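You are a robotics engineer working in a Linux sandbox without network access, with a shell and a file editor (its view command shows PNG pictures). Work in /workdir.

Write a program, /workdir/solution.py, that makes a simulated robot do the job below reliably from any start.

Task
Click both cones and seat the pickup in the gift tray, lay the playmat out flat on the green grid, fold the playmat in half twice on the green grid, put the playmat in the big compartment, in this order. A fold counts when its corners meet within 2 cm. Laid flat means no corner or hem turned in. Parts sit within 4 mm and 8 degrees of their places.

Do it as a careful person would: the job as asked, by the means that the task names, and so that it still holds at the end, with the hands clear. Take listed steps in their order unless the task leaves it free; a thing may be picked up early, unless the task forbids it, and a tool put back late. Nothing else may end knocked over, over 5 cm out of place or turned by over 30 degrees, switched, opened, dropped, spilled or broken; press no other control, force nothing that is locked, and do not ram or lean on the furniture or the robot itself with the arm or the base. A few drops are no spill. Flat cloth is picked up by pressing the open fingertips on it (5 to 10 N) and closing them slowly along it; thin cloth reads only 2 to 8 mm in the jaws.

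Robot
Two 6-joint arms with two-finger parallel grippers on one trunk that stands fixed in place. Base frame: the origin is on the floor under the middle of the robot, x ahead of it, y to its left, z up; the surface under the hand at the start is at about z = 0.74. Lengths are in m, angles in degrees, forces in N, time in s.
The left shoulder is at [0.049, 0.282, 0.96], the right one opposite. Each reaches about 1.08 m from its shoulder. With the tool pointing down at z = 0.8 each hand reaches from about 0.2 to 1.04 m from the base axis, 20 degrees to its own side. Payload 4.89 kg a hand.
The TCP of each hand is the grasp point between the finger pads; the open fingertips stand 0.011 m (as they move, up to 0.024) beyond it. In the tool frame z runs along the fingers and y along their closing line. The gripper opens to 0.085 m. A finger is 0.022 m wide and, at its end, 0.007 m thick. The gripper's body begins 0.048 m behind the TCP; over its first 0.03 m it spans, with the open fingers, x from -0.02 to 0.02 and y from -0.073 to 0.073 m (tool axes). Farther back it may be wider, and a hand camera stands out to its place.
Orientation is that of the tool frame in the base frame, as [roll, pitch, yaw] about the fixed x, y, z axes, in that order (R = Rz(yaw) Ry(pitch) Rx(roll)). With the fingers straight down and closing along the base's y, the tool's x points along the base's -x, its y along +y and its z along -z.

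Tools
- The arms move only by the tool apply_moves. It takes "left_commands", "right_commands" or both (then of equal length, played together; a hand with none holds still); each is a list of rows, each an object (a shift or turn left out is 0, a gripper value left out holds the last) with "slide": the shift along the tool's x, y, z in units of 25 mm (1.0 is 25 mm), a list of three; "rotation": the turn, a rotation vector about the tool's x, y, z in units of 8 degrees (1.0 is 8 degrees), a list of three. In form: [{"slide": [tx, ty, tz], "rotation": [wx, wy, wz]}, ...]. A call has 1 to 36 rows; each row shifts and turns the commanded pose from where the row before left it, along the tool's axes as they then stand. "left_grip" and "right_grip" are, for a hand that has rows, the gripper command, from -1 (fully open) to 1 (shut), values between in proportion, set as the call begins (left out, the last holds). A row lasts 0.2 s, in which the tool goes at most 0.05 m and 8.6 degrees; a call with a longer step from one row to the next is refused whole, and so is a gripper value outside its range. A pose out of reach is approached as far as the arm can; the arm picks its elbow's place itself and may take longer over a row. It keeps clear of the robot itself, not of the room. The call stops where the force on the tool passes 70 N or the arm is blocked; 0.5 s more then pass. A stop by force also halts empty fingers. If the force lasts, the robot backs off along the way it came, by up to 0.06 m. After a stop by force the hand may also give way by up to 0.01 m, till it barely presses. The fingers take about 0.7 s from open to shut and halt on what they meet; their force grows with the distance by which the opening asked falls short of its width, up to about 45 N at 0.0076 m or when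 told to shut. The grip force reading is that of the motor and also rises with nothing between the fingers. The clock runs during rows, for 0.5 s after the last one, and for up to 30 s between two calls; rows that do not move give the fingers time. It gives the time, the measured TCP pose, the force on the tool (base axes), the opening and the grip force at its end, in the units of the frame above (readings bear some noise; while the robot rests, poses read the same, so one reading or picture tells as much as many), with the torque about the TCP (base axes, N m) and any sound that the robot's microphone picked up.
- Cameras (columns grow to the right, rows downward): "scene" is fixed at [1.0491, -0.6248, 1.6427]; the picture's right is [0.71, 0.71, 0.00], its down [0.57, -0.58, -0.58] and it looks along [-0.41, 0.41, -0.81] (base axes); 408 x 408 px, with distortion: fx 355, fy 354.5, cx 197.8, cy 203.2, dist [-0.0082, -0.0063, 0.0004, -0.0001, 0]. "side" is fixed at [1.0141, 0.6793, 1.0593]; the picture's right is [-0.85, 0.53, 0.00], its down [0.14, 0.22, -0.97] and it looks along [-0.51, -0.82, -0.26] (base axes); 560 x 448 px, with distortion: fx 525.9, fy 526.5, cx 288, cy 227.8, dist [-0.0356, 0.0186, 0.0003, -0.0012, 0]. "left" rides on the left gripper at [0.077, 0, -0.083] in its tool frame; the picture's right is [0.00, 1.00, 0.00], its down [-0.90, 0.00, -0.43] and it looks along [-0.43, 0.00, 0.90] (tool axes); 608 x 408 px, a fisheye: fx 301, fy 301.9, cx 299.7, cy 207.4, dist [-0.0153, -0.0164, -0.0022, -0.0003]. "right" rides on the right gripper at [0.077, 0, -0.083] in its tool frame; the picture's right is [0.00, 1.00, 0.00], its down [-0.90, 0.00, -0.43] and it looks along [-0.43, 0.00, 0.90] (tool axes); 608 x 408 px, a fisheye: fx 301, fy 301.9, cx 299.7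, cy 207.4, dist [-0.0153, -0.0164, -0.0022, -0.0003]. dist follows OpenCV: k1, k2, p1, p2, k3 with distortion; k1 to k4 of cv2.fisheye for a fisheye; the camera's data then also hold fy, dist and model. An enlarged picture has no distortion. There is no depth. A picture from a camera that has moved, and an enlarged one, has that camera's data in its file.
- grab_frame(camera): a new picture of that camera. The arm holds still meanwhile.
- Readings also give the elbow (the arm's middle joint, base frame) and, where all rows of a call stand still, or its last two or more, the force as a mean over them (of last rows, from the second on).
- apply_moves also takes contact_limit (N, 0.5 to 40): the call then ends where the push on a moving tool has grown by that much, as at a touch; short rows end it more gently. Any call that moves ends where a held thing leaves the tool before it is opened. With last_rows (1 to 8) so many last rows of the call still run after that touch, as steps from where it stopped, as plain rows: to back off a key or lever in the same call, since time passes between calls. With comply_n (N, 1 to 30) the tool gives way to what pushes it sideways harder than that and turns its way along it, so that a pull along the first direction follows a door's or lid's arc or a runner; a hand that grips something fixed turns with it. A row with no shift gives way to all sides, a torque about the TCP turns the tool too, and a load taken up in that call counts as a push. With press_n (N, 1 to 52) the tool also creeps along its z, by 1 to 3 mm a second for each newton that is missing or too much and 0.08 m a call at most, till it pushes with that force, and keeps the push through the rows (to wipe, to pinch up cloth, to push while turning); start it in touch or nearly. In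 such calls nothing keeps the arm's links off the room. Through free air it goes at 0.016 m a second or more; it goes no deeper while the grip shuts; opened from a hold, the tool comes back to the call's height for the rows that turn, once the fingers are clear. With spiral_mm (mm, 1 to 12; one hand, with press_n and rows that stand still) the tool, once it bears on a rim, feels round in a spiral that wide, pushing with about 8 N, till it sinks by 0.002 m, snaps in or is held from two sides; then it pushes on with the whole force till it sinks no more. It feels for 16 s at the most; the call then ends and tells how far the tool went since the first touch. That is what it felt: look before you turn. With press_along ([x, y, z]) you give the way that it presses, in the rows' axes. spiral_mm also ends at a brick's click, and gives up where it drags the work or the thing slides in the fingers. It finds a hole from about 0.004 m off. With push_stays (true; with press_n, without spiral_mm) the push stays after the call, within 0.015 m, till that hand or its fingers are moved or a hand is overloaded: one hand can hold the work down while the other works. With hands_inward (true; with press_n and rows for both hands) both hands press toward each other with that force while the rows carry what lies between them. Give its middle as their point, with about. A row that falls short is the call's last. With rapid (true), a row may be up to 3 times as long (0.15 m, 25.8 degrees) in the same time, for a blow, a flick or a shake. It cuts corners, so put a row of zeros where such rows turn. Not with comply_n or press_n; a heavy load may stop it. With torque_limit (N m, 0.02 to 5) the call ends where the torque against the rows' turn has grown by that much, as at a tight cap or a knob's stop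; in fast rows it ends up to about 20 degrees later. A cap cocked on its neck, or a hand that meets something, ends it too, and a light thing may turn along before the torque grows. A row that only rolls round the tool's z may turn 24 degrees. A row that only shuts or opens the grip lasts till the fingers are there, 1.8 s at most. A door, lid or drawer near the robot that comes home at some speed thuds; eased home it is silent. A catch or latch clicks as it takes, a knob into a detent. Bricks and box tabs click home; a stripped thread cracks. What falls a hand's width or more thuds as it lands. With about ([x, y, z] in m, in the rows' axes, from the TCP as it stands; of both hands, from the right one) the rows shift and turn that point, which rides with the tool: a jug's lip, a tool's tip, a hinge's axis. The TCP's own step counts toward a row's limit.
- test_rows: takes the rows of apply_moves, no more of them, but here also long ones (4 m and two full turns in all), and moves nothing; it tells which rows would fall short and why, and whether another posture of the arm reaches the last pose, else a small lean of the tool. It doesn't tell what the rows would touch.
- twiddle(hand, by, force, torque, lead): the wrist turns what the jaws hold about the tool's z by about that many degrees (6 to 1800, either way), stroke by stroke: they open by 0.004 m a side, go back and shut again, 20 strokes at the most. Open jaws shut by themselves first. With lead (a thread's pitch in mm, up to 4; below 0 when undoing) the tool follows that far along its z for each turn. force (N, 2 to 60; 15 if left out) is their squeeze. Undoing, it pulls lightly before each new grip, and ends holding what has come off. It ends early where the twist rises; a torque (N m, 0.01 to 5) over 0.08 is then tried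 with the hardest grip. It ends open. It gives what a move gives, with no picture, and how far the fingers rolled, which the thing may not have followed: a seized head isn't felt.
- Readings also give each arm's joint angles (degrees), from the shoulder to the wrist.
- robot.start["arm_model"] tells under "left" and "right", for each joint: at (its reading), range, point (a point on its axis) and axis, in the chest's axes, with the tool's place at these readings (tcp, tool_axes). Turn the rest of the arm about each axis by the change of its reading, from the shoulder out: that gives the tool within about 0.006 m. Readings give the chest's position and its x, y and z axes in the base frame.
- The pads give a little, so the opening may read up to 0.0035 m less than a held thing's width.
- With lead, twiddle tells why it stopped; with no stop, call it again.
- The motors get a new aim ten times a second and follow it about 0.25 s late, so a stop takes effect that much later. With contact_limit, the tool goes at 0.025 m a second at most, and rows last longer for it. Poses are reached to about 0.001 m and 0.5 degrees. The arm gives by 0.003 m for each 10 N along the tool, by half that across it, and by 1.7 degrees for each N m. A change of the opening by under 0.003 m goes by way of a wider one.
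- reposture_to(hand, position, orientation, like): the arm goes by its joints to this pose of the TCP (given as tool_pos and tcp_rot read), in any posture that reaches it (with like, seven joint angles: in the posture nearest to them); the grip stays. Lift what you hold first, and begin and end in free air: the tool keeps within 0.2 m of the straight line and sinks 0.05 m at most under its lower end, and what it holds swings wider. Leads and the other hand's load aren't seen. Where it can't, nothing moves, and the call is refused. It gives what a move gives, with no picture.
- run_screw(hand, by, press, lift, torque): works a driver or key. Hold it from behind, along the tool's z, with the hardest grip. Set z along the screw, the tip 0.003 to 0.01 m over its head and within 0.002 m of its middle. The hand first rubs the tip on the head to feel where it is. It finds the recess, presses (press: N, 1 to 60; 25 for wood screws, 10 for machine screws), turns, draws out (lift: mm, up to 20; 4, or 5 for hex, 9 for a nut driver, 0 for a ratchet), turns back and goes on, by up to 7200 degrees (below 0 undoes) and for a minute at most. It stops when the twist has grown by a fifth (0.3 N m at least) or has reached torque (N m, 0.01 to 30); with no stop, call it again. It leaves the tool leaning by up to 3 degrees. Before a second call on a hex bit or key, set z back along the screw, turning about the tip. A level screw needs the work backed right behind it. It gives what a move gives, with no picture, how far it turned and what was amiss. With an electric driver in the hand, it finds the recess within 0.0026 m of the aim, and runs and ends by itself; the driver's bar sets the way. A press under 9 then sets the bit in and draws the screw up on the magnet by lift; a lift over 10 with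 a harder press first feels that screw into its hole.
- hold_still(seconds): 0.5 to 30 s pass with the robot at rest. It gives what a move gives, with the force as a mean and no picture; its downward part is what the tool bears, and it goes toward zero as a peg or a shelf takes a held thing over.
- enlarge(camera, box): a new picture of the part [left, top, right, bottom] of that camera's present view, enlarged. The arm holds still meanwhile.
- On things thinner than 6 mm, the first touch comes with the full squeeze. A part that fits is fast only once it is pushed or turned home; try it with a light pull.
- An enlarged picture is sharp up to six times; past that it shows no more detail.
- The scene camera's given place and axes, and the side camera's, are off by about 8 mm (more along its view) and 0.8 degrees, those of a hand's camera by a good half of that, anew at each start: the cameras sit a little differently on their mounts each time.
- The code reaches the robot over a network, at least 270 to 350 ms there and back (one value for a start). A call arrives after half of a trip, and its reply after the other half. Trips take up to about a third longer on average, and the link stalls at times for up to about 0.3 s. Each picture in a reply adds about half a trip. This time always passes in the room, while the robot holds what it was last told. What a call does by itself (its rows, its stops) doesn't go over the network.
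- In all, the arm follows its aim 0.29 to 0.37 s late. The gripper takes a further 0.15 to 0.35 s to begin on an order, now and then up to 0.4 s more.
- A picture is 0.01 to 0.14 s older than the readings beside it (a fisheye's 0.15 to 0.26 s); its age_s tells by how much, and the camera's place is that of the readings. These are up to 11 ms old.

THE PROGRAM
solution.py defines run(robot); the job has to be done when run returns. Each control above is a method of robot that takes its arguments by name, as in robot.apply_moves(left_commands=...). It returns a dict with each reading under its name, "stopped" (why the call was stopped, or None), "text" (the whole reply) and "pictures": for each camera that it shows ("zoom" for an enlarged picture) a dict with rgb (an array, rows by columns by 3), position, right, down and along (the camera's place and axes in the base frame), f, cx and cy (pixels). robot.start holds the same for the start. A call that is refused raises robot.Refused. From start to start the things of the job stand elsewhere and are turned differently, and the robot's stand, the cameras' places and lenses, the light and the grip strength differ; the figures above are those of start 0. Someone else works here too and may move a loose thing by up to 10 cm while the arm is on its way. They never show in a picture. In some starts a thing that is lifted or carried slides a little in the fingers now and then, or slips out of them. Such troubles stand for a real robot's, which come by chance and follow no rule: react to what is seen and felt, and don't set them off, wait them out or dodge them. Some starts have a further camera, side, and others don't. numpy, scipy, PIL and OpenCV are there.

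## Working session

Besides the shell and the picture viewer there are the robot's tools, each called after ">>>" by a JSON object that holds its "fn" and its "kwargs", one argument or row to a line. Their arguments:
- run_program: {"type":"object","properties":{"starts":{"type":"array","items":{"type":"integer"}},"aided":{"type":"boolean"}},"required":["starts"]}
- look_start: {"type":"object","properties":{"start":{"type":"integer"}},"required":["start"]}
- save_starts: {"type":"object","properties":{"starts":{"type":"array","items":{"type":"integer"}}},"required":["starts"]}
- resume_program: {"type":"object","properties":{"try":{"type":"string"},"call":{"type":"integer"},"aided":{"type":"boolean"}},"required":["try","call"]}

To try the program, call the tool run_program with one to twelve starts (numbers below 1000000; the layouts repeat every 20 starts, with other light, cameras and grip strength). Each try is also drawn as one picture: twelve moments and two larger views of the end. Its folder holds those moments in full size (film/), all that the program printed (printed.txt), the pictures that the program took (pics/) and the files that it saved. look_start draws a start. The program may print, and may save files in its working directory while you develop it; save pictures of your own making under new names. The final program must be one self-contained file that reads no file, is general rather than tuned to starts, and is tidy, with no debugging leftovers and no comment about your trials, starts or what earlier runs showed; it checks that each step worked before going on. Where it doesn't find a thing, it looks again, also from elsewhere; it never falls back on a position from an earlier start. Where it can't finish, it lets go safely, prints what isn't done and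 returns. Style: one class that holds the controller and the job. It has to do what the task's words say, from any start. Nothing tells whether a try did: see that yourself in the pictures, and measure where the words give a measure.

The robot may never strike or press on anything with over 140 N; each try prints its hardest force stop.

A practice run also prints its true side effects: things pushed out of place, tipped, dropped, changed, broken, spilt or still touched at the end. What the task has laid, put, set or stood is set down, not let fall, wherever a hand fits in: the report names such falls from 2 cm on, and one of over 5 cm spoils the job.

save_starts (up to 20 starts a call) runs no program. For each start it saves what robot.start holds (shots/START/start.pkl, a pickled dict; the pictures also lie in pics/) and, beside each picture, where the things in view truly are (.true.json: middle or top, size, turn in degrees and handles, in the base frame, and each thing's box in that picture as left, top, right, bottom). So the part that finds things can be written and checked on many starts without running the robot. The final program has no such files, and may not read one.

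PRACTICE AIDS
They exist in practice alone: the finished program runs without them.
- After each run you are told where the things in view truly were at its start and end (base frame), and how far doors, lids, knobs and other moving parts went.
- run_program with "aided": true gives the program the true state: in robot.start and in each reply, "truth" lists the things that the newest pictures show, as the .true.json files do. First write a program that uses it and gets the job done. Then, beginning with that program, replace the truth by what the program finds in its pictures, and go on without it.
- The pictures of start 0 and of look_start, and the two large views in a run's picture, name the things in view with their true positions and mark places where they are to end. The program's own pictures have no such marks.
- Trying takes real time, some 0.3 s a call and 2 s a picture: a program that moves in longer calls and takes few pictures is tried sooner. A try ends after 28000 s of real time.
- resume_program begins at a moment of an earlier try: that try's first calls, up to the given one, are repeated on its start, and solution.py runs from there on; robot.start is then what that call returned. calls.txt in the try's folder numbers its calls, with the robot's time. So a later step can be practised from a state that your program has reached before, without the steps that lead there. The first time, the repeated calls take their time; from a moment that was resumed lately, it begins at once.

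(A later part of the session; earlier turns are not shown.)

```bash
cd /workdir; cat dev/tail.py dev/draw.py dev/states.py dev/build.sh dev/e24.py dev/off.py dev/mont.py
```

```text
    # ---- dev only
    def log(self, *a):
        print(round(self.reading['clock'], 1), *a)

    def say(self, tag, h):
        l = self.reading
        extra = [x for x in l['text'].split('\n') if not x.startswith(('left', 'right', 'clock', 'chest'))]
        print(round(l['clock'], 1), tag, h, self.measured(h).round(4).tolist(), 'F', l[h + '_force'], 'w', l[h + '_gripper_width'], 'gf', l[h + '_grip_force'], extra)

    def peek(self, tag):
        _peeks[0] += 1
        if PEEK and 'side' in CAMS:
            c = snap(self, f'{_peeks[0]:02d}_{tag}', 'side', [110, 90, 430, 410])
        elif PEEK:
            c = snap(self, f'{_peeks[0]:02d}_{tag}', 'scene', [80, 70, 330, 320])
        else:
            return
        if c is not None: print('     gaps', gaps(c))

    def note(self, tag, chart, corners=(), marks=()):
        _peeks[0] += 1
        c = truth(self, tag)
        if c is not None: print('     gaps', gaps(c))
        if chart is None: return
        im = draw(chart, corners, None, marks)
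        if c is not None:
            for k, p in enumerate(c):
                q = (p[:2] - chart['points'][0, 0]) / MAP_STEP
                at = (int(im.shape[1] - 1 - round(q[1])), int(im.shape[0] - 1 - round(q[0])))
                cv2.circle(im, at, 2, (0, 0, 0), -1); cv2.putText(im, 'ABCD'[k], (at[0] + 5, at[1]), 0, 0.4, (0, 0, 0))
        cv2.imwrite(f'x_{_peeks[0]:02d}_{tag}.png', im[50:-50, 50:-50])

_peeks = [0]
PEEK = True
CAMS = ['side']
import pickle as _pk
np.set_printoptions(suppress=True, linewidth=200)
_dev = GiftSetPacker.develop
_count = [0]
def _develop(self, hand, raw):
    _count[0] += 1
    _pk.dump({'hand': hand, 'raw': raw, 'reading': {k: v for k, v in self.reading.items() if k != 'pictures'},
              'state': {k: v for k, v in vars(self).items() if k not in ('robot', 'reading', 'first')}}, open(f'p{_count[0]:03d}.pkl', 'wb'))
    self.pic_no = _count[0]
    return _dev(self, hand, raw)
GiftSetPacker.develop = _develop

_truth = {}
class _Spy:
    def __init__(self, robot):
        self._r = robot
        self.start, self.Refused = robot.start, robot.Refused
        self.n = 0
    def __getattr__(self, name):
        f = getattr(self._r, name)
        def call(**kw):
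            r = f(**kw)
            self.n += 1
            for t in r.get('truth') or []:
                _truth[t['name']] = t
            return r
        return call

def truth(j, tag=''):
    t = _truth.get('playmat')
    if t:
        print(round(j.reading['clock'], 1), 'call', j.robot.n, 'pic', _count[0], tag, {k: v for k, v in t.items() if k in ('own_corners', 'top_z', 'lies_open') or k not in ('name', 'centre', 'corners', 'box')})
        return np.array(t['own_corners'])

def top(j, name, hand='right'):
    x, y = j.grid[:2]
    j.travel({hand: pose((x - 0.08, y), TABLE + 0.33)}, settle=1, grips={hand: OPEN})
    pic = j.zoom(hand, at_height((x, y), TABLE), 0.25)
    cv2.imwrite(f'x_{name}.png', (pic['rgb'][..., ::-1] * 255).astype(np.uint8))
    return truth(j, name)

def snap(j, name, cam='side', box=None):
    rep = j.robot.grab_frame(camera=cam) if box is None else j.robot.enlarge(camera=cam, box=box)
    cv2.imwrite(f'x_{name}.png', rep['pictures'][cam if box is None else 'zoom']['rgb'][..., ::-1])
    return truth(j, name)

def pinch(j, goals, opening, force=7, steps=None, tag='pinch'):
    hands = list(goals)
    z = TABLE + tip_length(opening)
    j.travel({h: pose(g[:2], z + 0.012, g[2]) for h, g in goals.items()}, grips=dict.fromkeys(hands, opening), settle=1)
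    for h in hands:
        j.go(h, j.raised(h, -0.012), speed=0.05)
        j.rest([h], 3, press_n=force)
        j.say(tag + ' pressed', h)
        for w in steps or (0,):
            j.rest([h], 2, grip=w, press_n=force)
        j.say(tag + ' shut', h)

def pinch2(j, goals, opening, force=7, tag='pinch'):
    hands = list(goals)
    z = TABLE + tip_length(opening)
    j.travel({h: pose(g[:2], z + 0.012, g[2]) for h, g in goals.items()}, grips=dict.fromkeys(hands, opening), settle=1)
    j.move({h: [j.raised(h, -0.011)] for h in hands}, speed=0.05, press_n=force, settle=2)
    for h in hands: j.say(tag + ' pressed', h)
    j.rest(hands, 1, grip=0, press_n=force)
    for h in hands: j.say(tag + ' shut', h)

def top(j, name, hand=None):
    x, y = j.grid[:2]
    pics = j.sweep([(x - 0.05, y + 0.15, y - 0.15, TABLE + 0.33, 0)])
    pts = at_height(lattice(j.grid, (0.56, 0.6), 0.001), TABLE + 0.002)
    ims = [sample(p, p['rgb'], pts) for p in pics]
    cost = [sample(p, p['hidden'], pts) * 5 + (np.abs(project(p, pts) - p['centre']) > p['centre'] - 8).any(-1) * 5 + norm(pts - p['position']) for p in pics]
    im = np.where((cost[0] < cost[1])[..., None], *ims)
    im = (im[::-1, ::-1, ::-1] * 255).astype(np.uint8).copy()
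    c = truth(j, name)
    if c is not None:
        for k, p in enumerate(turned(c[:, :2] - j.grid[:2], -j.grid[2])):
            at = (int(round(300 - p[1] * 1000)), int(round(280 - p[0] * 1000)))
            cv2.circle(im, at, 4, (255, 0, 255), 1); cv2.putText(im, 'ABCD'[k], (at[0] + 5, at[1]), 0, 0.4, (255, 0, 255))
    cv2.imwrite(f'x_{name}.png', im)
    return c

def corner_shots(j, corners, tag, z=0.12):
    x, y = j.grid[:2]
    for k, c in enumerate(corners):
        h = 'left' if c[1] > y else 'right'
        j.hover(h, c[:2], 0, TABLE + z)
        pic = j.zoom(h, at_height(c, TABLE), 0.05)
        cv2.imwrite(f'x_{tag}{k}.png', (pic['rgb'][..., ::-1] * 255).astype(np.uint8))

def pair(centre, way, half, z, yaws):
    return {h: pose(np.asarray(centre) + SIDE[h] * half * heading(way + 90), TABLE + z, yaws[h] + way) for h in HANDS}

def go2(j, *ps, **kw):
    ok = j.move({h: [p[h] for p in ps] for h in HANDS}, **kw)
    if not ok: print('NOT ok', j.reading['stopped'], j.measured('left').round(3), j.measured('right').round(3))

def gaps(c):
    return {a + b: round(float(norm(c['ABCD'.index(a)] - c['ABCD'.index(b)])) * 1000) for a, b in itertools.combinations('ABCD', 2)}
def draw(chart, corners=(), fit=None, marks=(), lines=()):
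    im = (chart['rgb'][..., ::-1] * 255).astype(np.uint8).copy()
    im[chart['cloth'] & ~shrunk(chart['cloth'], 1)] = (0, 0, 255)
    im[~chart['seen']] //= 3
    def px(p):
        q = (np.asarray(p)[:2] - chart['points'][0, 0]) / MAP_STEP
        return int(round(q[1])), int(round(q[0]))
    for c in corners:
        for w, col in zip(c['ways'], ((255, 0, 0), (0, 255, 255))):
            cv2.line(im, px(c['tip']), px(c['tip'] + 0.03 * heading(w)), col, 1)
        cv2.circle(im, px(c['tip']), 4, (255, 255, 255), 1)
    if fit is not None:
        r = fit[0] + rectangle(np.zeros(3), MAT) @ fit[1]
        for a, b in zip(r, np.roll(r, 1, 0)): cv2.line(im, px(a), px(b), (255, 255, 255), 1)
    for p in marks: cv2.circle(im, px(p), 3, (255, 0, 255), 1)
    for a, b in lines: cv2.line(im, px(a), px(b), (255, 0, 255), 1)
    return im[::-1, ::-1].copy()
import base64 as _b64
STATES=_pk.loads(_b64.b64decode('gASVvRAAAAAAAAB9lChLAH2UKIwFbW91bnSUfZQojARsZWZ0lIwWbnVtcHkuX2NvcmUubXVsdGlhcnJheZSMDF9yZWNvbnN0cnVjdJSTlIwFbnVtcHmUjAduZGFycmF5lJOUSwCFlEMBYpSHlFKUKEsBSwaFlGgIjAVkdHlwZZSTlIwCZjiUiYiHlFKUKEsDjAE8lE5OTkr/////Sv////9LAHSUYolDMLk6XUUIgGQ/wVwwVzIyZL8YW5UibxhrP2zNedaSh3A/VRskTG1HdT8QM6hzZnRrv5R0lGKMBXJpZ2h0lGgHaApLAIWUaAyHlFKUKEsBSwaFlGgUiUMw74d74wHSVz+SrDvjV+gVv5nq7kg8DHM//euAm5KPY7/lWxiRR4+Av23Fh7gpzEc/lHSUYnWMBGdhaW6UfZQoaARoB2gKSwCFlGgMh5RSlChLAUsDhZRoEYwCZjSUiYiHlFKUKEsDaBVOTk5K/////0r/////SwB0lGKJQwyWfG4/b9V8PwAAgD+UdJRiaBloB2gKSwCFlGgMh5RSlChLAUsDhZRoKIlDDBBTez8AAIA/B7Z7P5R0lGJ1jARiYXNllH2UKGgEaAdoCksAhZRoDIeUUpQoSwFLA4WUaBSJQxjarPpcbcWuPx3J5T+k39o/mnecoiO57j+UdJRiaBloB2gKSwCFlGgMh5RSlChLAUsDhZRoFIlDGNqs+lxtxa4/pSxDHOvi2r+ad5yiI7nuP5R0lGJ1jARncmlklGgHaApLAIWUaAyHlFKUKEsBSwOFlGgUiUMYCUIEOEcz4z+8a3VP5+S2vwSWhbexP08/lHSUYowEdHJheZRoB2gKSwCFlGgMh5RSlChLAUsDhZRoFIlDGBKExAY6T+Q/QweTYS8P3b+zw2QwifBoQJR0lGKMBmNhbWVyYZR9lCiMBGxlZnSUfZQojA5naXZlbl9wb3NpdGlvbpRoB2gKSwCFlGgMh5RSlChLAUsDhZRoEYwCZjiUiYiHlFKUKEsDaBVOTk5K/////0r/////SwB0lGKJQxiq3TyAGJyzP1ZVrODkczG/gS9MpgpGtb+UdJRijApnaXZlbl9heGVzlGgHaApLAIWUaAyHlFKUKEsBSwNLA4aUaFmJQ0gvLd3jwSdVv3WgAcSP4ey/z3nr6jWP279Extcn/v/vP03nQGkJ9VC/vO5BVaEsS78DFlcT69czP5i0C9I4j9u/pS1W55Dh7D+UdJRijARzaXpllGgHaApLAIWUaAyHlFKUKEsBSwKFlGgRjAJpOJSJiIeUUpQoSwNoFU5OTkr/////Sv////9LAHSUYolDEGACAAAAAAAAmAEAAAAAAACUdJRijAVmb2N1c5RoB2gKSwCFlGgMh5RSlChLAUsChZRoFIlDEAAAAAAA0HJAZmZmZmbeckCUdJRijAZjZW50cmWUaAdoCksAhZRoDIeUUpQoSwFLAoWUaBSJQxAzMzMzM7t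yQM3MzMzM7GlAlHSUYowEZGlzdJRoB2gKSwCFlGgMh5RSlChLAUsEhZRoFIlDIEvIBz2bVY+/CRueXinLkL8vbqMBvAViv2EyVTAqqTO/lHSUYnWMBXJpZ2h0lH2UKGhSaAdoCksAhZRoDIeUUpQoSwFLA4WUaFmJQxhv+Q/pt6+zPyuq8dJNYlA/wUs3iUFgtb+UdJRiaF1oB2gKSwCFlGgMh5RSlChLAUsDSwOGlGhZiUNItXqGWwNNEz+Q43mIJOPsvwKlmlKciNu/gmrk+v//7z8jYnfzKpQePzBnhVsDTRO//6928yqUHj8GemNInIjbv5DjeYgk4+w/lHSUYmhkaAdoCksAhZRoDIeUUpQoSwFLAoWUaGuJQxBgAgAAAAAAAJgBAAAAAAAAlHSUYmhvaAdoCksAhZRoDIeUUpQoSwFLAoWUaBSJQxAAAAAAANByQGZmZmZm3nJAlHSUYmh2aAdoCksAhZRoDIeUUpQoSwFLAoWUaBSJQxAzMzMzM7tyQM3MzMzM7GlAlHSUYmh9aAdoCksAhZRoDIeUUpQoSwFLBIWUaBSJQyBLyAc9m1WPvwkbnl4py5C/L26jAbwFYr9hMlUwKqkzv5R0lGJ1dXVLDH2UKGgCfZQojARsZWZ0lGgHaApLAIWUaAyHlFKUKEsBSwaFlGgRjAJmOJSJiIeUUpQoSwNoFU5OTkr/////Sv////9LAHSUYolDMO2g7G48Fzs/jX1XNdDhT7/7jCpkR5aIPyO3ZZpMZF+/gEx18uKgZr8cnsZE9M/1PpR0lGKMBXJpZ2h0lGgHaApLAIWUaAyHlFKUKEsBSwaFlGiziUMwjHjbBuGjaD9zU6skWEZtPwbJRXKRA3G/LygivQPkgr//9u1V55V8P9bhAbnva0Y/lHSUYnVoIH2UKGisaAdoCksAhZRoDIeUUpQoSwFLA4WUaBGMAmY0lImIh5RSlChLA2gVTk5OSv////9K/////0sAdJRiiUMMB4BwP9v3eD8AAIA/lHSUYmi3aAdoCksAhZRoDIeUUpQoSwFLA4WUaMWJQwwAAIA/v3N2Pzp3bz+UdJRidWgyfZQoaKxoB2gKSwCFlGgMh5RSlChLAUsDhZRos4lDGJaQD3o2q64/4XoUrkfh2j990LNZ9bnuP5R0lGJot2gHaApLAIWUaAyHlFKUKEsBSwOFlGiziUMYlpAPejarrj/hehSuR+Hav33Qs1n1ue4/lHSUYnVoQGgHaApLAIWUaAyHlFKUKEsBSwOFlGiziUMYzeZOFgGa4T+5FBzVBraDPzlKAkGG08E/lHSUYmhHaAdoCksAhZRoDIeUUpQoSwFLA4WUaLOJQxjuVcotUHXiP1j9Cpb/s6u/akMI/Uq1Z0CUdJRiaE59lChoUH2UKGhSaAdoCksAhZRoDIeUUpQoSwFLA4WUaFmJQxijTkATYcOzP1IzVTAqqTO/ob3BFyZTtb+UdJRiaF1oB2gKSwCFlGgMh5RSlChLAUsDSwOGlGhZiUNI5XhfOdC1Ub/B5WI1FOTsv7eLrXiohNu/9eidVP7/7z+cgvvD485Gv3MHFxtGPlG/AdxABzlURT/o4K3Oq4TbvxDddkcU5Ow/lHSUYmhkaAdoCksAhZRoDIeUUpQoSwFLAoWUaGuJQxBgAgAAAAAAAJgBAAAAAAAAlHSUYmhvaAdoCksAhZRoDIeUUpQoSwFLAoWUaLOJQxAAAAAAANByQGZmZmZm3nJAlHSUYmh2aAdoCksAhZRoDIeUUpQoSwFLAoWUaLOJQxAzMzMzM7tyQM3MzMzM7GlAlHSUYmh9aAdoCksAhZRoDIeUUpQoSwFLBIWUaLOJQyBLyAc9m1WPvwkbnl4py5C/L26jAbwFYr9hMlUwKqkzv5R0lGJ1aIR9lChoUmgHaApLAIWUaAyHlFKUKEsBSwOFlGhZiUMYt2sJ+aBnsz9WqvHSTWJAv/GgZ7Pqc7W/lHSUYmhdaAdoCksAhZRoDIeUUpQoSwFLA0sDhpRoWYlDSKveWednMFC/eGf0B1ri7L8Iklwt6Yvbv9C+ssz+/+8/RL60/OdvR78ashKVNRNKvwL4yTWb5To/h90WceuL27+8GgBuWuLsP5R0lGJoZGgHaApLAIWUaAyHlFKUKEsBSwKFlGhriUMQYAIAAAAAAACYAQAAAAAAAJR0lGJob2gHaApLAIWUaAyHlFKUKEsBSwKFlGiziUMQAAAAAADQckBmZmZmZt5yQJR0lGJodmgHaApLAIWUaAyHlFKUKEsBSwKFlGiziUMQMzMzMzO7ckDNzMzMzOxpQJR0lGJofWgHaApLAIWUaAyHlFKUKEsBSwSFlGiziUMgS8gHPZtVj78JG55eKcuQvy9uowG8BWK/YTJVMCqpM7+UdJRidXV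1SxN9lChoAn2UKIwEbGVmdJRoB2gKSwCFlGgMh5RSlChLAUsGhZRoEYwCZjiUiYiHlFKUKEsDaBVOTk5K/////0r/////SwB0lGKJQzBjaZHkEwdlP2T7vj2lAWs/eB5qqPe5eb9+IoctQCBTP2IwwjSFIlk/yZgvDIbLYD+UdJRijAVyaWdodJRoB2gKSwCFlGgMh5RSlChLAUsGhZRqPAEAAIlDMPcjiyjPaGQ/rXUTb4sPTL9rXuOXA55jP78GG7MBtGe/dkxS965nVT9Wd3hLTXRoP5R0lGJ1aCB9lChqNQEAAGgHaApLAIWUaAyHlFKUKEsBSwOFlGgRjAJmNJSJiIeUUpQoSwNoFU5OTkr/////Sv////9LAHSUYolDDEKGZj+rxnk/AACAP5R0lGJqQAEAAGgHaApLAIWUaAyHlFKUKEsBSwOFlGpOAQAAiUMM3AF/PwAAgD9p+Xg/lHSUYnVoMn2UKGo1AQAAaAdoCksAhZRoDIeUUpQoSwFLA4WUajwBAACJQxjarPpcbcWuPy6QoPgx5to/1sVtNIC37j+UdJRiakABAABoB2gKSwCFlGgMh5RSlChLAUsDhZRqPAEAAIlDGNqs+lxtxa4/lGWIY13c2r/WxW00gLfuP5R0lGJ1aEBoB2gKSwCFlGgMh5RSlChLAUsDhZRqPAEAAIlDGKQna1b7Z+Y/NhKeyATrtr/YoveTJcnBP5R0lGJoR2gHaApLAIWUaAyHlFKUKEsBSwOFlGo8AQAAiUMYX6VuT0915z9lf1MqIt3evxGseNTkY2dAlHSUYmhOfZQoaFB9lChoUmgHaApLAIWUaAyHlFKUKEsBSwOFlGhZiUMYT2uad5yisz+tRBzr4jY6v5H2Bl+YTLW/lHSUYmhdaAdoCksAhZRoDIeUUpQoSwFLA0sDhpRoWYlDSEiavrflrEY/78AfZEvj7L+C65ju9ofbv+XZzrL8/+8/I0/5EEt+FL/zXmcIQAtdP4CgCVUxxVq/S5GaPPmH27+YSBZMSOPsP5R0lGJoZGgHaApLAIWUaAyHlFKUKEsBSwKFlGhriUMQYAIAAAAAAACYAQAAAAAAAJR0lGJob2gHaApLAIWUaAyHlFKUKEsBSwKFlGo8AQAAiUMQAAAAAADQckBmZmZmZt5yQJR0lGJodmgHaApLAIWUaAyHlFKUKEsBSwKFlGo8AQAAiUMQMzMzMzO7ckDNzMzMzOxpQJR0lGJofWgHaApLAIWUaAyHlFKUKEsBSwSFlGo8AQAAiUMgS8gHPZtVj78JG55eKcuQvy9uowG8BWK/YTJVMCqpM7+UdJRidWiEfZQoaFJoB2gKSwCFlGgMh5RSlChLAUsDhZRoWYlDGNf5fmq8dLM/k5CmlhF2ZTwRaCJseHq1v5R0lGJoXWgHaApLAIWUaAyHlFKUKEsBSwNLA4aUaFmJQ0hU8E3HHRhJPxTJ3FSq4uy/v7dHPZqK278sNjrP/P/vP43o4cr9p/E+jYMCsvCTXD8Avfsde61Zv5KFlhiditu/X46Ceqfi7D+UdJRiaGRoB2gKSwCFlGgMh5RSlChLAUsChZRoa4lDEGACAAAAAAAAmAEAAAAAAACUdJRiaG9oB2gKSwCFlGgMh5RSlChLAUsChZRqPAEAAIlDEAAAAAAA0HJAZmZmZmbeckCUdJRiaHZoB2gKSwCFlGgMh5RSlChLAUsChZRqPAEAAIlDEDMzMzMzu3JAzczMzMzsaUCUdJRiaH1oB2gKSwCFlGgMh5RSlChLAUsEhZRqPAEAAIlDIEvIBz2bVY+/CRueXinLkL8vbqMBvAViv2EyVTAqqTO/lHSUYnV1dXUu'))

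def resumed(robot, start):
    j = GiftSetPacker.__new__(GiftSetPacker)
    j.robot, j.reading = robot, robot.start
    vars(j).update(STATES[start])
    j.aim = {h: j.measured(h) for h in HANDS}
    j.loose = {}
    return j
#!/bin/bash
cd /workdir; cat src/[a-y]_*.py dev/tail.py dev/draw.py dev/states.py "$@" > solution.py; python3 -m py_compile solution.py
def cloth(j):
    j.fetch_mat()
    for _ in range(2):
        ch = j.scan()
        j.note('scan', ch, j.mat_corners(ch))
        if j.flatness(ch): break
        plan = j.plan_spread(ch)
        if plan is None: return
        j.spread(plan)
    else:
        return
    j.fold(ch, True)
    ch = j.scan(); j.note('fold1', ch)
    j.fold(ch, False)
    ch = j.scan(); j.note('fold2', ch)

def run(robot):
    j = resumed(_Spy(robot), 0)
    cloth(j)
import sys,json,pickle,time,glob
sys.path.insert(0,'dev'); from mont import mont
exec(''.join(open(f).read() for f in sorted(glob.glob('src/[a-y]_*.py'))))
np.set_printoptions(suppress=True, linewidth=200)
GiftSetPacker.log=lambda s,*a: print(*a)
GiftSetPacker.say=lambda s,*a: None
def load(run,n):
    d=pickle.load(open(f'runs/{run}/p{n:03d}.pkl','rb'))
    j=GiftSetPacker.__new__(GiftSetPacker); vars(j).update(d['state']); j.reading=d['reading']
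    return j,j.develop(d['hand'],d['raw'])
def bgr(p): return (p['rgb'][...,::-1]*255).astype(np.uint8).copy()
def edge(im,m,c): im[m&~shrunk(m,1)]=c
import sys,cv2,numpy as np
def mont(files,cols,out,scale=1.0):
    ims=[cv2.imread(f) if isinstance(f,str) else f for f in files]
    ims=[cv2.resize(i,None,fx=scale,fy=scale,interpolation=cv2.INTER_AREA if scale<1 else cv2.INTER_CUBIC) for i in ims]
    h=max(i.shape[0] for i in ims); w=max(i.shape[1] for i in ims)
    rows=(len(ims)+cols-1)//cols
    M=np.zeros((rows*h,cols*w,3),np.uint8)
    for k,i in enumerate(ims):
        M[(k//cols)*h:(k//cols)*h+i.shape[0],(k%cols)*w:(k%cols)*w+i.shape[1]]=i
    cv2.imwrite(out,M)
if __name__=='__main__':
    mont(sys.argv[4:],int(sys.argv[2]),sys.argv[1],float(sys.argv[3]))
```

```bash
cd /workdir; for f in e14 e15 e16 e17 e18 e19 e20 e21 e22 e23; do echo "# $f"; cat dev/$f.py; done; ls runs; ls runs/029_start0 runs/029_start0/*/ | head -100
```

```text
# e14
def run(robot):
    j = resumed(_Spy(robot), 0)
    h = 'left'
    mt = np.array([0.841, 0.243, -11.0])
    at = mt[:2] + turned((-0.003, -0.066), mt[2])
    yaw = mt[2] + 90
    j.hover(h, at, yaw, TABLE + 0.12, 0.05)
    j.go(h, pose(at, TABLE + 0.024 + 0.021, yaw), speed=0.1)
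    j.say('down', h)
    snap(j, 'a0', 'left', [150, 100, 450, 400])
    j.rest([h], 1, grip=0.001)
    j.say('shut', h)
    snap(j, 'a1', 'left', [150, 100, 450, 400])
    x, y = j.grid[:2]
    way = heading(-115)
    j.go(h, pose(at, TABLE + 0.09, yaw), pose(at + 0.1 * way, TABLE + 0.1, yaw), pose(at + 0.25 * way, TABLE + 0.09, yaw), speed=0.13)
    snap(j, 'a2', 'scene', [200, 100, 400, 300])
    j.go(h, pose(at + 0.33 * way, TABLE + 0.07, yaw), pose(at + 0.38 * way, TABLE + 0.04, yaw), speed=0.13)
    j.say('pulled', h)
    snap(j, 'a3', 'scene', [200, 100, 400, 300])
    j.let_go(h, 0.06)
    top(j, 'a6', 'left')
# e15
def run(robot):
    j = resumed(_Spy(robot), 0)
    h = 'left'
    at, yaw = j.aim[h][:2], j.aim[h][3]
    x, y = j.grid[:2]
    j.go(h, pose(at, TABLE + 0.1, yaw), pose(at + 0.12 * heading(-100), TABLE + 0.15, yaw), pose((x + 0.15, y + 0.04), TABLE + 0.17, yaw - 20),
         pose((x + 0.06, y - 0.02), TABLE + 0.16, yaw - 50), pose((x - 0.05, y - 0.03), TABLE + 0.11, yaw - 75), pose((x - 0.15, y - 0.03), TABLE + 0.045, yaw - 80), speed=0.15)
    j.let_go(h, 0.06)
    top(j, 'a6')
# e16
def run(robot):
    j = resumed(_Spy(robot), 0)
    x, y = j.grid[:2]
    A = np.array([0.69, 0.071]); D = np.array([0.76, -0.079])
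    pinch2(j, {'left': (*(A + 0.019 * heading(-120)), -30), 'right': (*(D + 0.019 * heading(172)), 82)}, 0.04)
    for h in HANDS: snap(j, 'c0' + h, h, [200, 150, 400, 350])
    def both(px, half, z, **kw):
        return {h: [pose((a, y + SIDE[h] * half), b, -45 * SIDE[h]) for a, b in zip(px, z)] for h in HANDS}
    j.move(both([x + 0.03, x - 0.15], 0.105, [TABLE + 0.25, TABLE + 0.40]), speed=0.2, settle=2)
    for h in HANDS: j.say('up', h)
    j.move(both([x - 0.15], 0.2, [TABLE + 0.40]), contact_limit=3)
    for h in HANDS: j.say('stretch', h)
    snap(j, 'c1', 'side')
    half = (j.aim['left'][1] - j.aim['right'][1]) / 2 - 0.002
    j.move(both([x - 0.26, x - 0.26, x - 0.12, x + 0.05, x + 0.16], half, [TABLE + 0.40, TABLE + 0.33, TABLE + 0.23, TABLE + 0.1, TABLE + 0.03]), speed=0.15)
    snap(j, 'c2', 'side')
    j.rest(HANDS, grip=0.04)
    j.move({h: [j.raised(h, 0.08)] for h in HANDS})
    top(j, 'c3', 'left')
# e17
def run(robot):
    j = resumed(_Spy(robot), 0)
    corner_shots(j, np.array([[0.783, 0.058, 0.741], [0.448, 0.043, 0.75], [0.432, -0.24, 0.744], [0.782, -0.223, 0.741]]), 'k')
    snap(j, 'k4', 'side', [330, 240, 420, 330])
    snap(j, 'k5', 'side', [110, 220, 260, 370])
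# e18
def run(robot):
    j = resumed(_Spy(robot), 0)
    B = np.array([0.441, 0.05]); u = heading(135)
    def shot(n):
        j.go('left', pose(B, TABLE + 0.1, 45), settle=1, grip=0.06)
        pic = j.zoom('left', at_height(B, TABLE), 0.04)
        cv2.imwrite(f'x_k{n}.png', (pic['rgb'][..., ::-1] * 255).astype(np.uint8)); truth(j, n)
    j.travel({'left': pose(B - 0.035 * u, TABLE + 0.0295, 45)}, grips={'left': 0.004}, settle=1)
    j.go('left', pose(B + 0.02 * u, TABLE + 0.0285, 45), speed=0.04)
    snap(j, 'k0', 'side', [330, 240, 420, 330])
    shot(1)
    j.move({'left': [pose(B - 0.035 * u, TABLE + 0.05, 45), pose(B - 0.035 * u, TABLE + 0.027, 45)], 'right': j.route('right', pose(B - 0.16 * u, TABLE + 0.027, 45))[1:]}, grips={'left': 0.004, 'right': 0.004}, settle=1)
    j.rest(['right'], 3, press_n=12, push_stays=True)
    j.rest(['left'], 3, press_n=3)
    j.go('left', j.aim['left'] + [*(0.04 * u), 0, 0, 0, 0], speed=0.03, press_n=3)
    snap(j, 'k2', 'side', [330, 240, 420, 330])
    j.go('left', j.aim['left'] + [*(0.02 * u), 0, 0, 0, 0], speed=0.03, press_n=3)
    shot(3)
# e19
def run(robot):
    j = resumed(_Spy(robot), 0)
    x, y = j.grid[:2]
    A = np.array([0.783, 0.058]); D = np.array([0.785, -0.228])
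    pinch2(j, {'left': (*(A + 0.019 * heading(-135)), -45), 'right': (*(D + [-0.016, 0.008]), 90)}, 0.04)
    L = j.aim['left'].copy(); R = j.aim['right'].copy()
    Le = pose((0.441 + 0.024, 0.052 - 0.024), TABLE + 0.033, -135); Re = pose((0.432 + 0.033, -0.24 + 0.014), TABLE + 0.033, 90)
    def arc(a, b):
        out = []
        for t in np.linspace(0, 1, 9)[1:]:
            p = a + (b - a) * (1 - math.cos(math.pi * t)) / 2
            p[2] += 0.125 * math.sin(math.pi * t)
            out.append(p)
        return out
    l, r = arc(L, Le), arc(R, Re)
    j.move({'left': l[:4], 'right': r[:4]}, speed=0.12)
    snap(j, 'f0', 'side', [100, 100, 400, 400])
    j.move({'left': l[4:], 'right': r[4:]}, speed=0.12)
    snap(j, 'f1', 'side', [250, 190, 400, 340])
    j.rest(HANDS, grip=0.05)
    snap(j, 'f2', 'side', [250, 190, 400, 340])
    j.move({h: [j.raised(h, 0.08)] for h in HANDS})
    snap(j, 'f3', 'side', [250, 190, 400, 340])
    top(j, 'f4')
# e20
def pair(centre, way, half, z, yaws):
    """left is at +half along heading(way+90)"""
    return {h: pose(np.asarray(centre) + SIDE[h] * half * heading(way + 90), TABLE + z, yaws[h] + way) for h in HANDS}

def run(robot):
    j = resumed(_Spy(robot), 0)
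    x, y = j.grid[:2]
    L = np.array([0.607, 0.057 - 0.018]); R = np.array([0.607, -0.243 + 0.018])
    pinch2(j, {'left': (*L, 90), 'right': (*R, 90)}, 0.045)
    half = norm(j.aim['left'][:2] - j.aim['right'][:2]) / 2
    c = (L + R) / 2
    yaws = {'left': 90, 'right': 90}
    def go(*ps, **kw):
        ok = j.move({h: [p[h] for p in ps] for h in HANDS}, **kw)
        print('ok', ok, j.reading['stopped'], j.measured('left').round(3), j.measured('right').round(3))
    go(pair(c, 0, half, 0.21, yaws), speed=0.12)
    snap(j, 'g0', 'side', [130, 100, 430, 400])
    u = heading(-90)
    c = np.array([x - 0.02, y])
    go(pair(c - 0.065 * u, -45, half, 0.21, yaws), pair(c - 0.13 * u, -90, half, 0.21, yaws), speed=0.12)
    snap(j, 'g1', 'side', [130, 100, 430, 400])
    go(*[pair(c + s * u, -90, half, z, yaws) for s, z in [(-0.10, 0.18), (-0.03, 0.13)]], speed=0.1)
    snap(j, 'g2', 'side', [130, 100, 430, 400])
    go(*[pair(c + s * u, -90, half, z, yaws) for s, z in [(0.05, 0.06), (0.09, 0.033)]], speed=0.1)
    snap(j, 'g3', 'side', [180, 170, 400, 390])
    j.rest(HANDS, grip=0.04)
    j.move({h: [j.raised(h, 0.08)] for h in HANDS})
    snap(j, 'g4', 'side', [180, 170, 400, 390])
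    top(j, 'g5')
# e21
def run(robot):
    j = resumed(_Spy(robot), 0)
    x, y = j.grid[:2]
    B = np.array([0.727, -0.036]); u = heading(45)
    j.travel({'left': pose(B - 0.035 * u, TABLE + 0.031, -45)}, grips={'left': 0.0}, settle=1)
    j.go('left', pose(B + 0.002 * u, TABLE + 0.030, -45), speed=0.04, settle=1)
    snap(j, 'h0', 'side', [180, 280, 280, 380])
    j.rest(['left'], 8, press_n=25)
    j.say('pressed', 'left')
    j.go('left', j.raised('left', 0.06))
    snap(j, 'h1', 'side', [180, 280, 280, 380])
    L = np.array([0.587, -0.037]); R = np.array([0.587, -0.178])
    pinch2(j, {'left': (*L, -90), 'right': (*R, 90)}, 0.05, force=10)
    half = norm(j.aim['left'][:2] - j.aim['right'][:2]) / 2
    c = (L + R) / 2
    yaws = {'left': -90, 'right': 90}
    go2(j, pair(c, 0, half, 0.07, yaws), speed=0.1)
    snap(j, 'h2', 'side', [170, 170, 400, 400])
    go2(j, pair(c, 0, half, 0.18, yaws), speed=0.12)
    snap(j, 'h3', 'side', [170, 170, 400, 400])
    u = heading(0)
    go2(j, *[pair(c + s * u, 0, half, z, yaws) for s, z in [(-0.08, 0.18), (-0.05, 0.15), (0.01, 0.105), (0.07, 0.055), (0.105, 0.036)]], speed=0.1)
    j.rest(HANDS, grip=0.04)
    j.move({h: [j.raised(h, 0.08)] for h in HANDS})
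    snap(j, 'h4', 'side', [180, 170, 400, 390])
    print(gaps(top(j, 'h5')))
# e22
def run(robot):
    j = resumed(_Spy(robot), 0)
    x, y = j.grid[:2]
    A = np.array([0.69, 0.071]); D = np.array([0.76, -0.079])
    pinch2(j, {'left': (*(A + 0.035 * heading(-71) + 0.009 * heading(-161)), 19)}, 0.04)
    j.go('left', j.aim['left'] + [-0.01, 0.075, 0.02, 0, 0, 0], speed=0.1)
    c = snap(j, 'c0', 'scene', [200, 100, 400, 300])
    D = c[3, :2]
    at = D + 0.05 * heading(130) + 0.009 * heading(-140)
    z = TABLE + tip_length(0.04)
    j.go('right', *j.route('right', pose(at, z + 0.012, 40)), grip=0.04, settle=1)
    j.go('right', j.raised('right', -0.011), speed=0.05, press_n=7, settle=2)
    j.rest(['right'], 1, grip=0, press_n=7)
    j.say('shut', 'right')
    yaws = {'left': 0, 'right': 0}
    go2(j, pair((x + 0.03, y), 0, 0.085, 0.25, yaws), pair((x - 0.15, y), 0, 0.085, 0.42, yaws), speed=0.2, settle=2)
    j.move({h: [p] for h, p in pair((x - 0.15, y), 0, 0.2, 0.42, yaws).items()}, contact_limit=3)
    for h in HANDS: j.say('stretch', h)
    snap(j, 'c1', 'side', [200, 0, 500, 300])
    half = (j.aim['left'][1] - j.aim['right'][1]) / 2 - 0.002
    go2(j, *[pair((x + s, y), 0, half, z, yaws) for s, z in [(-0.26, 0.42), (-0.26, 0.35), (-0.12, 0.25), (0.05, 0.11), (0.165, 0.03)]], speed=0.15)
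    snap(j, 'c2', 'side', [110, 170, 330, 390])
    j.rest(HANDS, grip=0.04)
    j.move({h: [j.raised(h, 0.08)] for h in HANDS})
    snap(j, 'c3', 'side', [110, 220, 260, 370])
    c = top(j, 'c4')[:, :2]
    L, R = (c[0] + c[1]) / 2, (c[2] + c[3]) / 2
    way = bearing(L - R) - 90
    mid, half = (L + R) / 2, norm(L - R) / 2 - 0.015
    yaws = {'left': 90, 'right': 90}
    pinch2(j, {h: (*p[:2], p[3]) for h, p in pair(mid, way, half, 0, yaws).items()}, 0.045)
    half = norm(j.aim['left'][:2] - j.aim['right'][:2]) / 2
    go2(j, pair(mid, way, half, 0.21, yaws), speed=0.12)
    snap(j, 'g0', 'side', [130, 100, 430, 400])
    u = heading(-90)
    c = np.array([x - 0.02, y])
    go2(j, pair(c - 0.065 * u, -45, half, 0.21, yaws), pair(c - 0.13 * u, -90, half, 0.21, yaws), speed=0.12)
    go2(j, *[pair(c + s * u, -90, half, z, yaws) for s, z in [(-0.10, 0.18), (-0.03, 0.13), (0.05, 0.06), (0.09, 0.033)]], speed=0.1)
    j.rest(HANDS, grip=0.04)
    j.move({h: [j.raised(h, 0.08)] for h in HANDS})
    print(gaps(top(j, 'g5')))
# e23
def run(robot):
    j = resumed(_Spy(robot), 0)
    x, y = j.grid[:2]
    h = 'right'
    pinch2(j, {h: (0.703, -0.105, 90)}, 0.05, force=10)
    at = j.aim[h][:2].copy()
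    j.go(h, pose(at + [-0.02, 0], TABLE + 0.1, 90), pose(at + [-0.08, 0], TABLE + 0.24, 90), speed=0.1)
    print(gaps(snap(j, 'p0', 'side', [150, 120, 380, 350])))
    snap(j, 'p1', 'scene', [100, 80, 300, 280])
    c = j.in_tray((0, COMPARTMENT_Y)); way = wrap(j.tray[2], 180); u = heading(way)
    j.go(h, pose(c - 0.085 * u, TABLE + 0.24, way + 90), speed=0.15)
    j.go(h, *[pose(c + s * u, TABLE + 0.004 + z, way + 90) for s, z in [(-0.085, 0.17), (-0.06, 0.145), (-0.01, 0.105), (0.045, 0.06), (0.072, 0.038)]], speed=0.1)
    snap(j, 'p2', 'scene', [30, 130, 190, 290])
    j.rest([h], grip=0.035)
    j.go(h, j.raised(h, 0.1))
    print(gaps(snap(j, 'p3', 'scene', [30, 130, 190, 290])))
    j.hover(h, c + [-0.03, 0], 0, TABLE + 0.22)
    pic = j.zoom(h, at_height(c, TABLE), 0.17)
    cv2.imwrite(f'x_p4.png', (pic['rgb'][..., ::-1] * 255).astype(np.uint8))
002_start0
003_start0
004_start0
005_start0
006_start0
008_start0
008_start7
009_start0
009_start12
009_start19
009_start9
010_start0
011_start0
012_start0
013_start0
014_start0
015_start0
016_start0
017_start0
018_start0
019_start0
020_start0
021_start0
022_start0
023_start0
024_start0
025_start0
026_start0
027_start0
028_start0
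029_start0
runs/029_start0:
calls.txt
film
film.png
p001.pkl
p002.pkl
p003.pkl
p004.pkl
p005.pkl
p006.pkl
pics
printed.txt
solution.py
x_01_scan.png
x_02_hang.png
x_03_laid.png
x_04_opened.png
x_05_scan.png

runs/029_start0/film/:
00_156s.png
01_166s.png
02_166s.png
03_175s.png
04_185s.png
05_196s.png
06_196s.png
07_212s.png
08_226s.png
09_242s.png
10_242s.png
11_251s.png

runs/029_start0/pics/:
112_left.json
112_left.png
115_left.json
115_left.png
125_left.json
125_left.png
126_right.json
126_right.png
138_zoom.json
138_zoom.png
141_zoom.json
141_zoom.png
144_zoom.json
144_zoom.png
148_left.json
148_left.png
149_right.json
149_right.png
```

```bash
cd /workdir; cat runs/029_start0/printed.txt | cut -c1-260; cd runs/029_start0; python3 ../../dev/mont.py /workdir/view/m.png 3 0.9 x_0*.png
```

```text
163.5 heap [  0.845   0.238 -10.784] [0.185 0.188]
166.1 heap [ 0.841  0.237 -8.13 ] [0.19  0.182]
172.4 heap left [0.8317, 0.1721, 0.7856, 81.8, 0.0428, 0.2969] F [1.0, -0.1, 1.0] w 0.0505 gf 0.1 []
175.2 heap left [0.8314, 0.172, 0.786, 81.7, 0.0289, 0.1979] F [0.8, 0.5, 1.0] w 0.0023 gf 44.7 []
181.4 towed left [0.4249, -0.0491, 0.7844, 0.0, -0.0, 0.1] F [0.4, -0.9, 0.8] w 0.0023 gf 45.2 []
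188.1 call 13 pic 4 scan {'top_z': 0.796, 'own_corners': [[0.681, 0.139, 0.741], [0.441, -0.067, 0.741], [0.474, -0.055, 0.741], [0.72, -0.018, 0.741]], 'lies_open': 0.39}
     gaps {'AB': 316, 'AC': 284, 'AD': 162, 'BC': 35, 'BD': 283, 'CD': 249}
188.1 flatness [ 0.568 -0.024 29.982] [0.356 0.177] 0.355 [0.023 0.048 0.052 0.002] -0.001
195.9 pressed left [0.6807, 0.1038, 0.7641, 8.4003, -0.3114, 0.0551] F [-1.9, -0.3, 9.6] w 0.0404 gf 1.5 []
197.7 shut left [0.6811, 0.1048, 0.7664, 8.3997, -0.2822, -0.1428] F [1.2, 0.8, 6.3] w 0.0013 gf 44.4 []
206.2 pressed right [0.7032, -0.0061, 0.7641, 30.9991, 0.0861, -0.5316] F [0.9, -1.3, 7.7] w 0.0408 gf 1.3 []
212.2 shut right [0.7029, -0.0062, 0.7663, 30.9, 0.2568, -0.429] F [1.4, -0.2, 6.2] w 0.0029 gf 8.3 []
219.6 stretched 0.082 left [0.321, -0.0261, 1.146, 0.2, -0.1, -0.0003] F [0.4, -2.2, 0.0] w 0.0006 gf 43.5 ["stopped in row 1 (left hand): the force on the tool changed by as much as was asked; the commanded pose now lies on the row's line, as far along as the
219.6 stretched 0.082 right [0.3181, -0.1944, 1.1491, 0.0002, -0.2, 0.1] F [-1.2, 2.5, -0.1] w 0.003 gf 7.4 ["stopped in row 1 (left hand): the force on the tool changed by as much as was asked; the commanded pose now lies on the row's line, as far along as th
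219.6 call 23 pic 4 02_hang {'top_z': 1.138, 'own_corners': [[0.334, -0.01, 1.06], [0.298, -0.01, 0.785], [0.313, -0.256, 0.836], [0.325, -0.198, 1.103]], 'lies_open': 0.15}
     gaps {'AB': 277, 'AC': 333, 'AD': 193, 'BC': 252, 'BD': 370, 'CD': 273}
225.5 call 25 pic 4 03_laid {'top_z': 0.766, 'own_corners': [[0.737, -0.055, 0.741], [0.411, -0.01, 0.743], [0.466, -0.273, 0.741], [0.769, -0.183, 0.741]], 'lies_open': 0.85}
     gaps {'AB': 329, 'AC': 348, 'AD': 132, 'BC': 269, 'BD': 398, 'CD': 316}
229.2 call 28 pic 4 04_opened {'top_z': 0.767, 'own_corners': [[0.741, -0.053, 0.741], [0.414, -0.008, 0.743], [0.466, -0.274, 0.741], [0.769, -0.194, 0.741]], 'lies_open': 0.88}
     gaps {'AB': 330, 'AC': 353, 'AD': 144, 'BC': 271, 'BD': 401, 'CD': 313}
231.3 smoothed left [0.7651, -0.0094, 0.7624, 0.2003, 0.3003, -0.099] F [-0.8, -0.4, 1.6] w 0.0401 gf 1.3 []
231.3 smoothed right [0.7688, -0.2054, 0.7641, -0.0, 0.0, -0.1] F [0.3, 0.5, 1.8] w 0.0403 gf 0.4 []
236.1 call 33 pic 6 scan {'top_z': 0.764, 'own_corners': [[0.746, -0.05, 0.741], [0.414, -0.008, 0.743], [0.463, -0.276, 0.741], [0.776, -0.208, 0.741]], 'lies_open': 0.9}
     gaps {'AB': 335, 'AC': 362, 'AD': 161, 'BC': 272, 'BD': 414, 'CD': 320}
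236.1 flatness [ 0.607 -0.13   6.082] [0.357 0.291] 0.872 [0.049 0.041 0.021 0.058] -0.0
243.8 pressed left [0.4308, -0.0424, 0.7638, 10.4003, 0.1706, -0.3754] F [1.9, 1.7, 13.1] w 0.0411 gf 1.9 []
243.8 pressed right [0.4655, -0.2431, 0.764, 13.6997, -0.0261, -0.3151] F [0.0, 1.0, 8.4] w 0.0404 gf 0.6 []
247.5 shut left [0.4307, -0.0426, 0.7653, 10.0988, -0.0741, -0.7242] F [-0.7, 0.8, 10.0] w 0.0 gf 36.6 []
247.5 shut right [0.4647, -0.2428, 0.7658, 13.6998, -0.1706, -0.1445] F [0.8, 0.2, 1.3] w 0.002 gf 44.6 []
```

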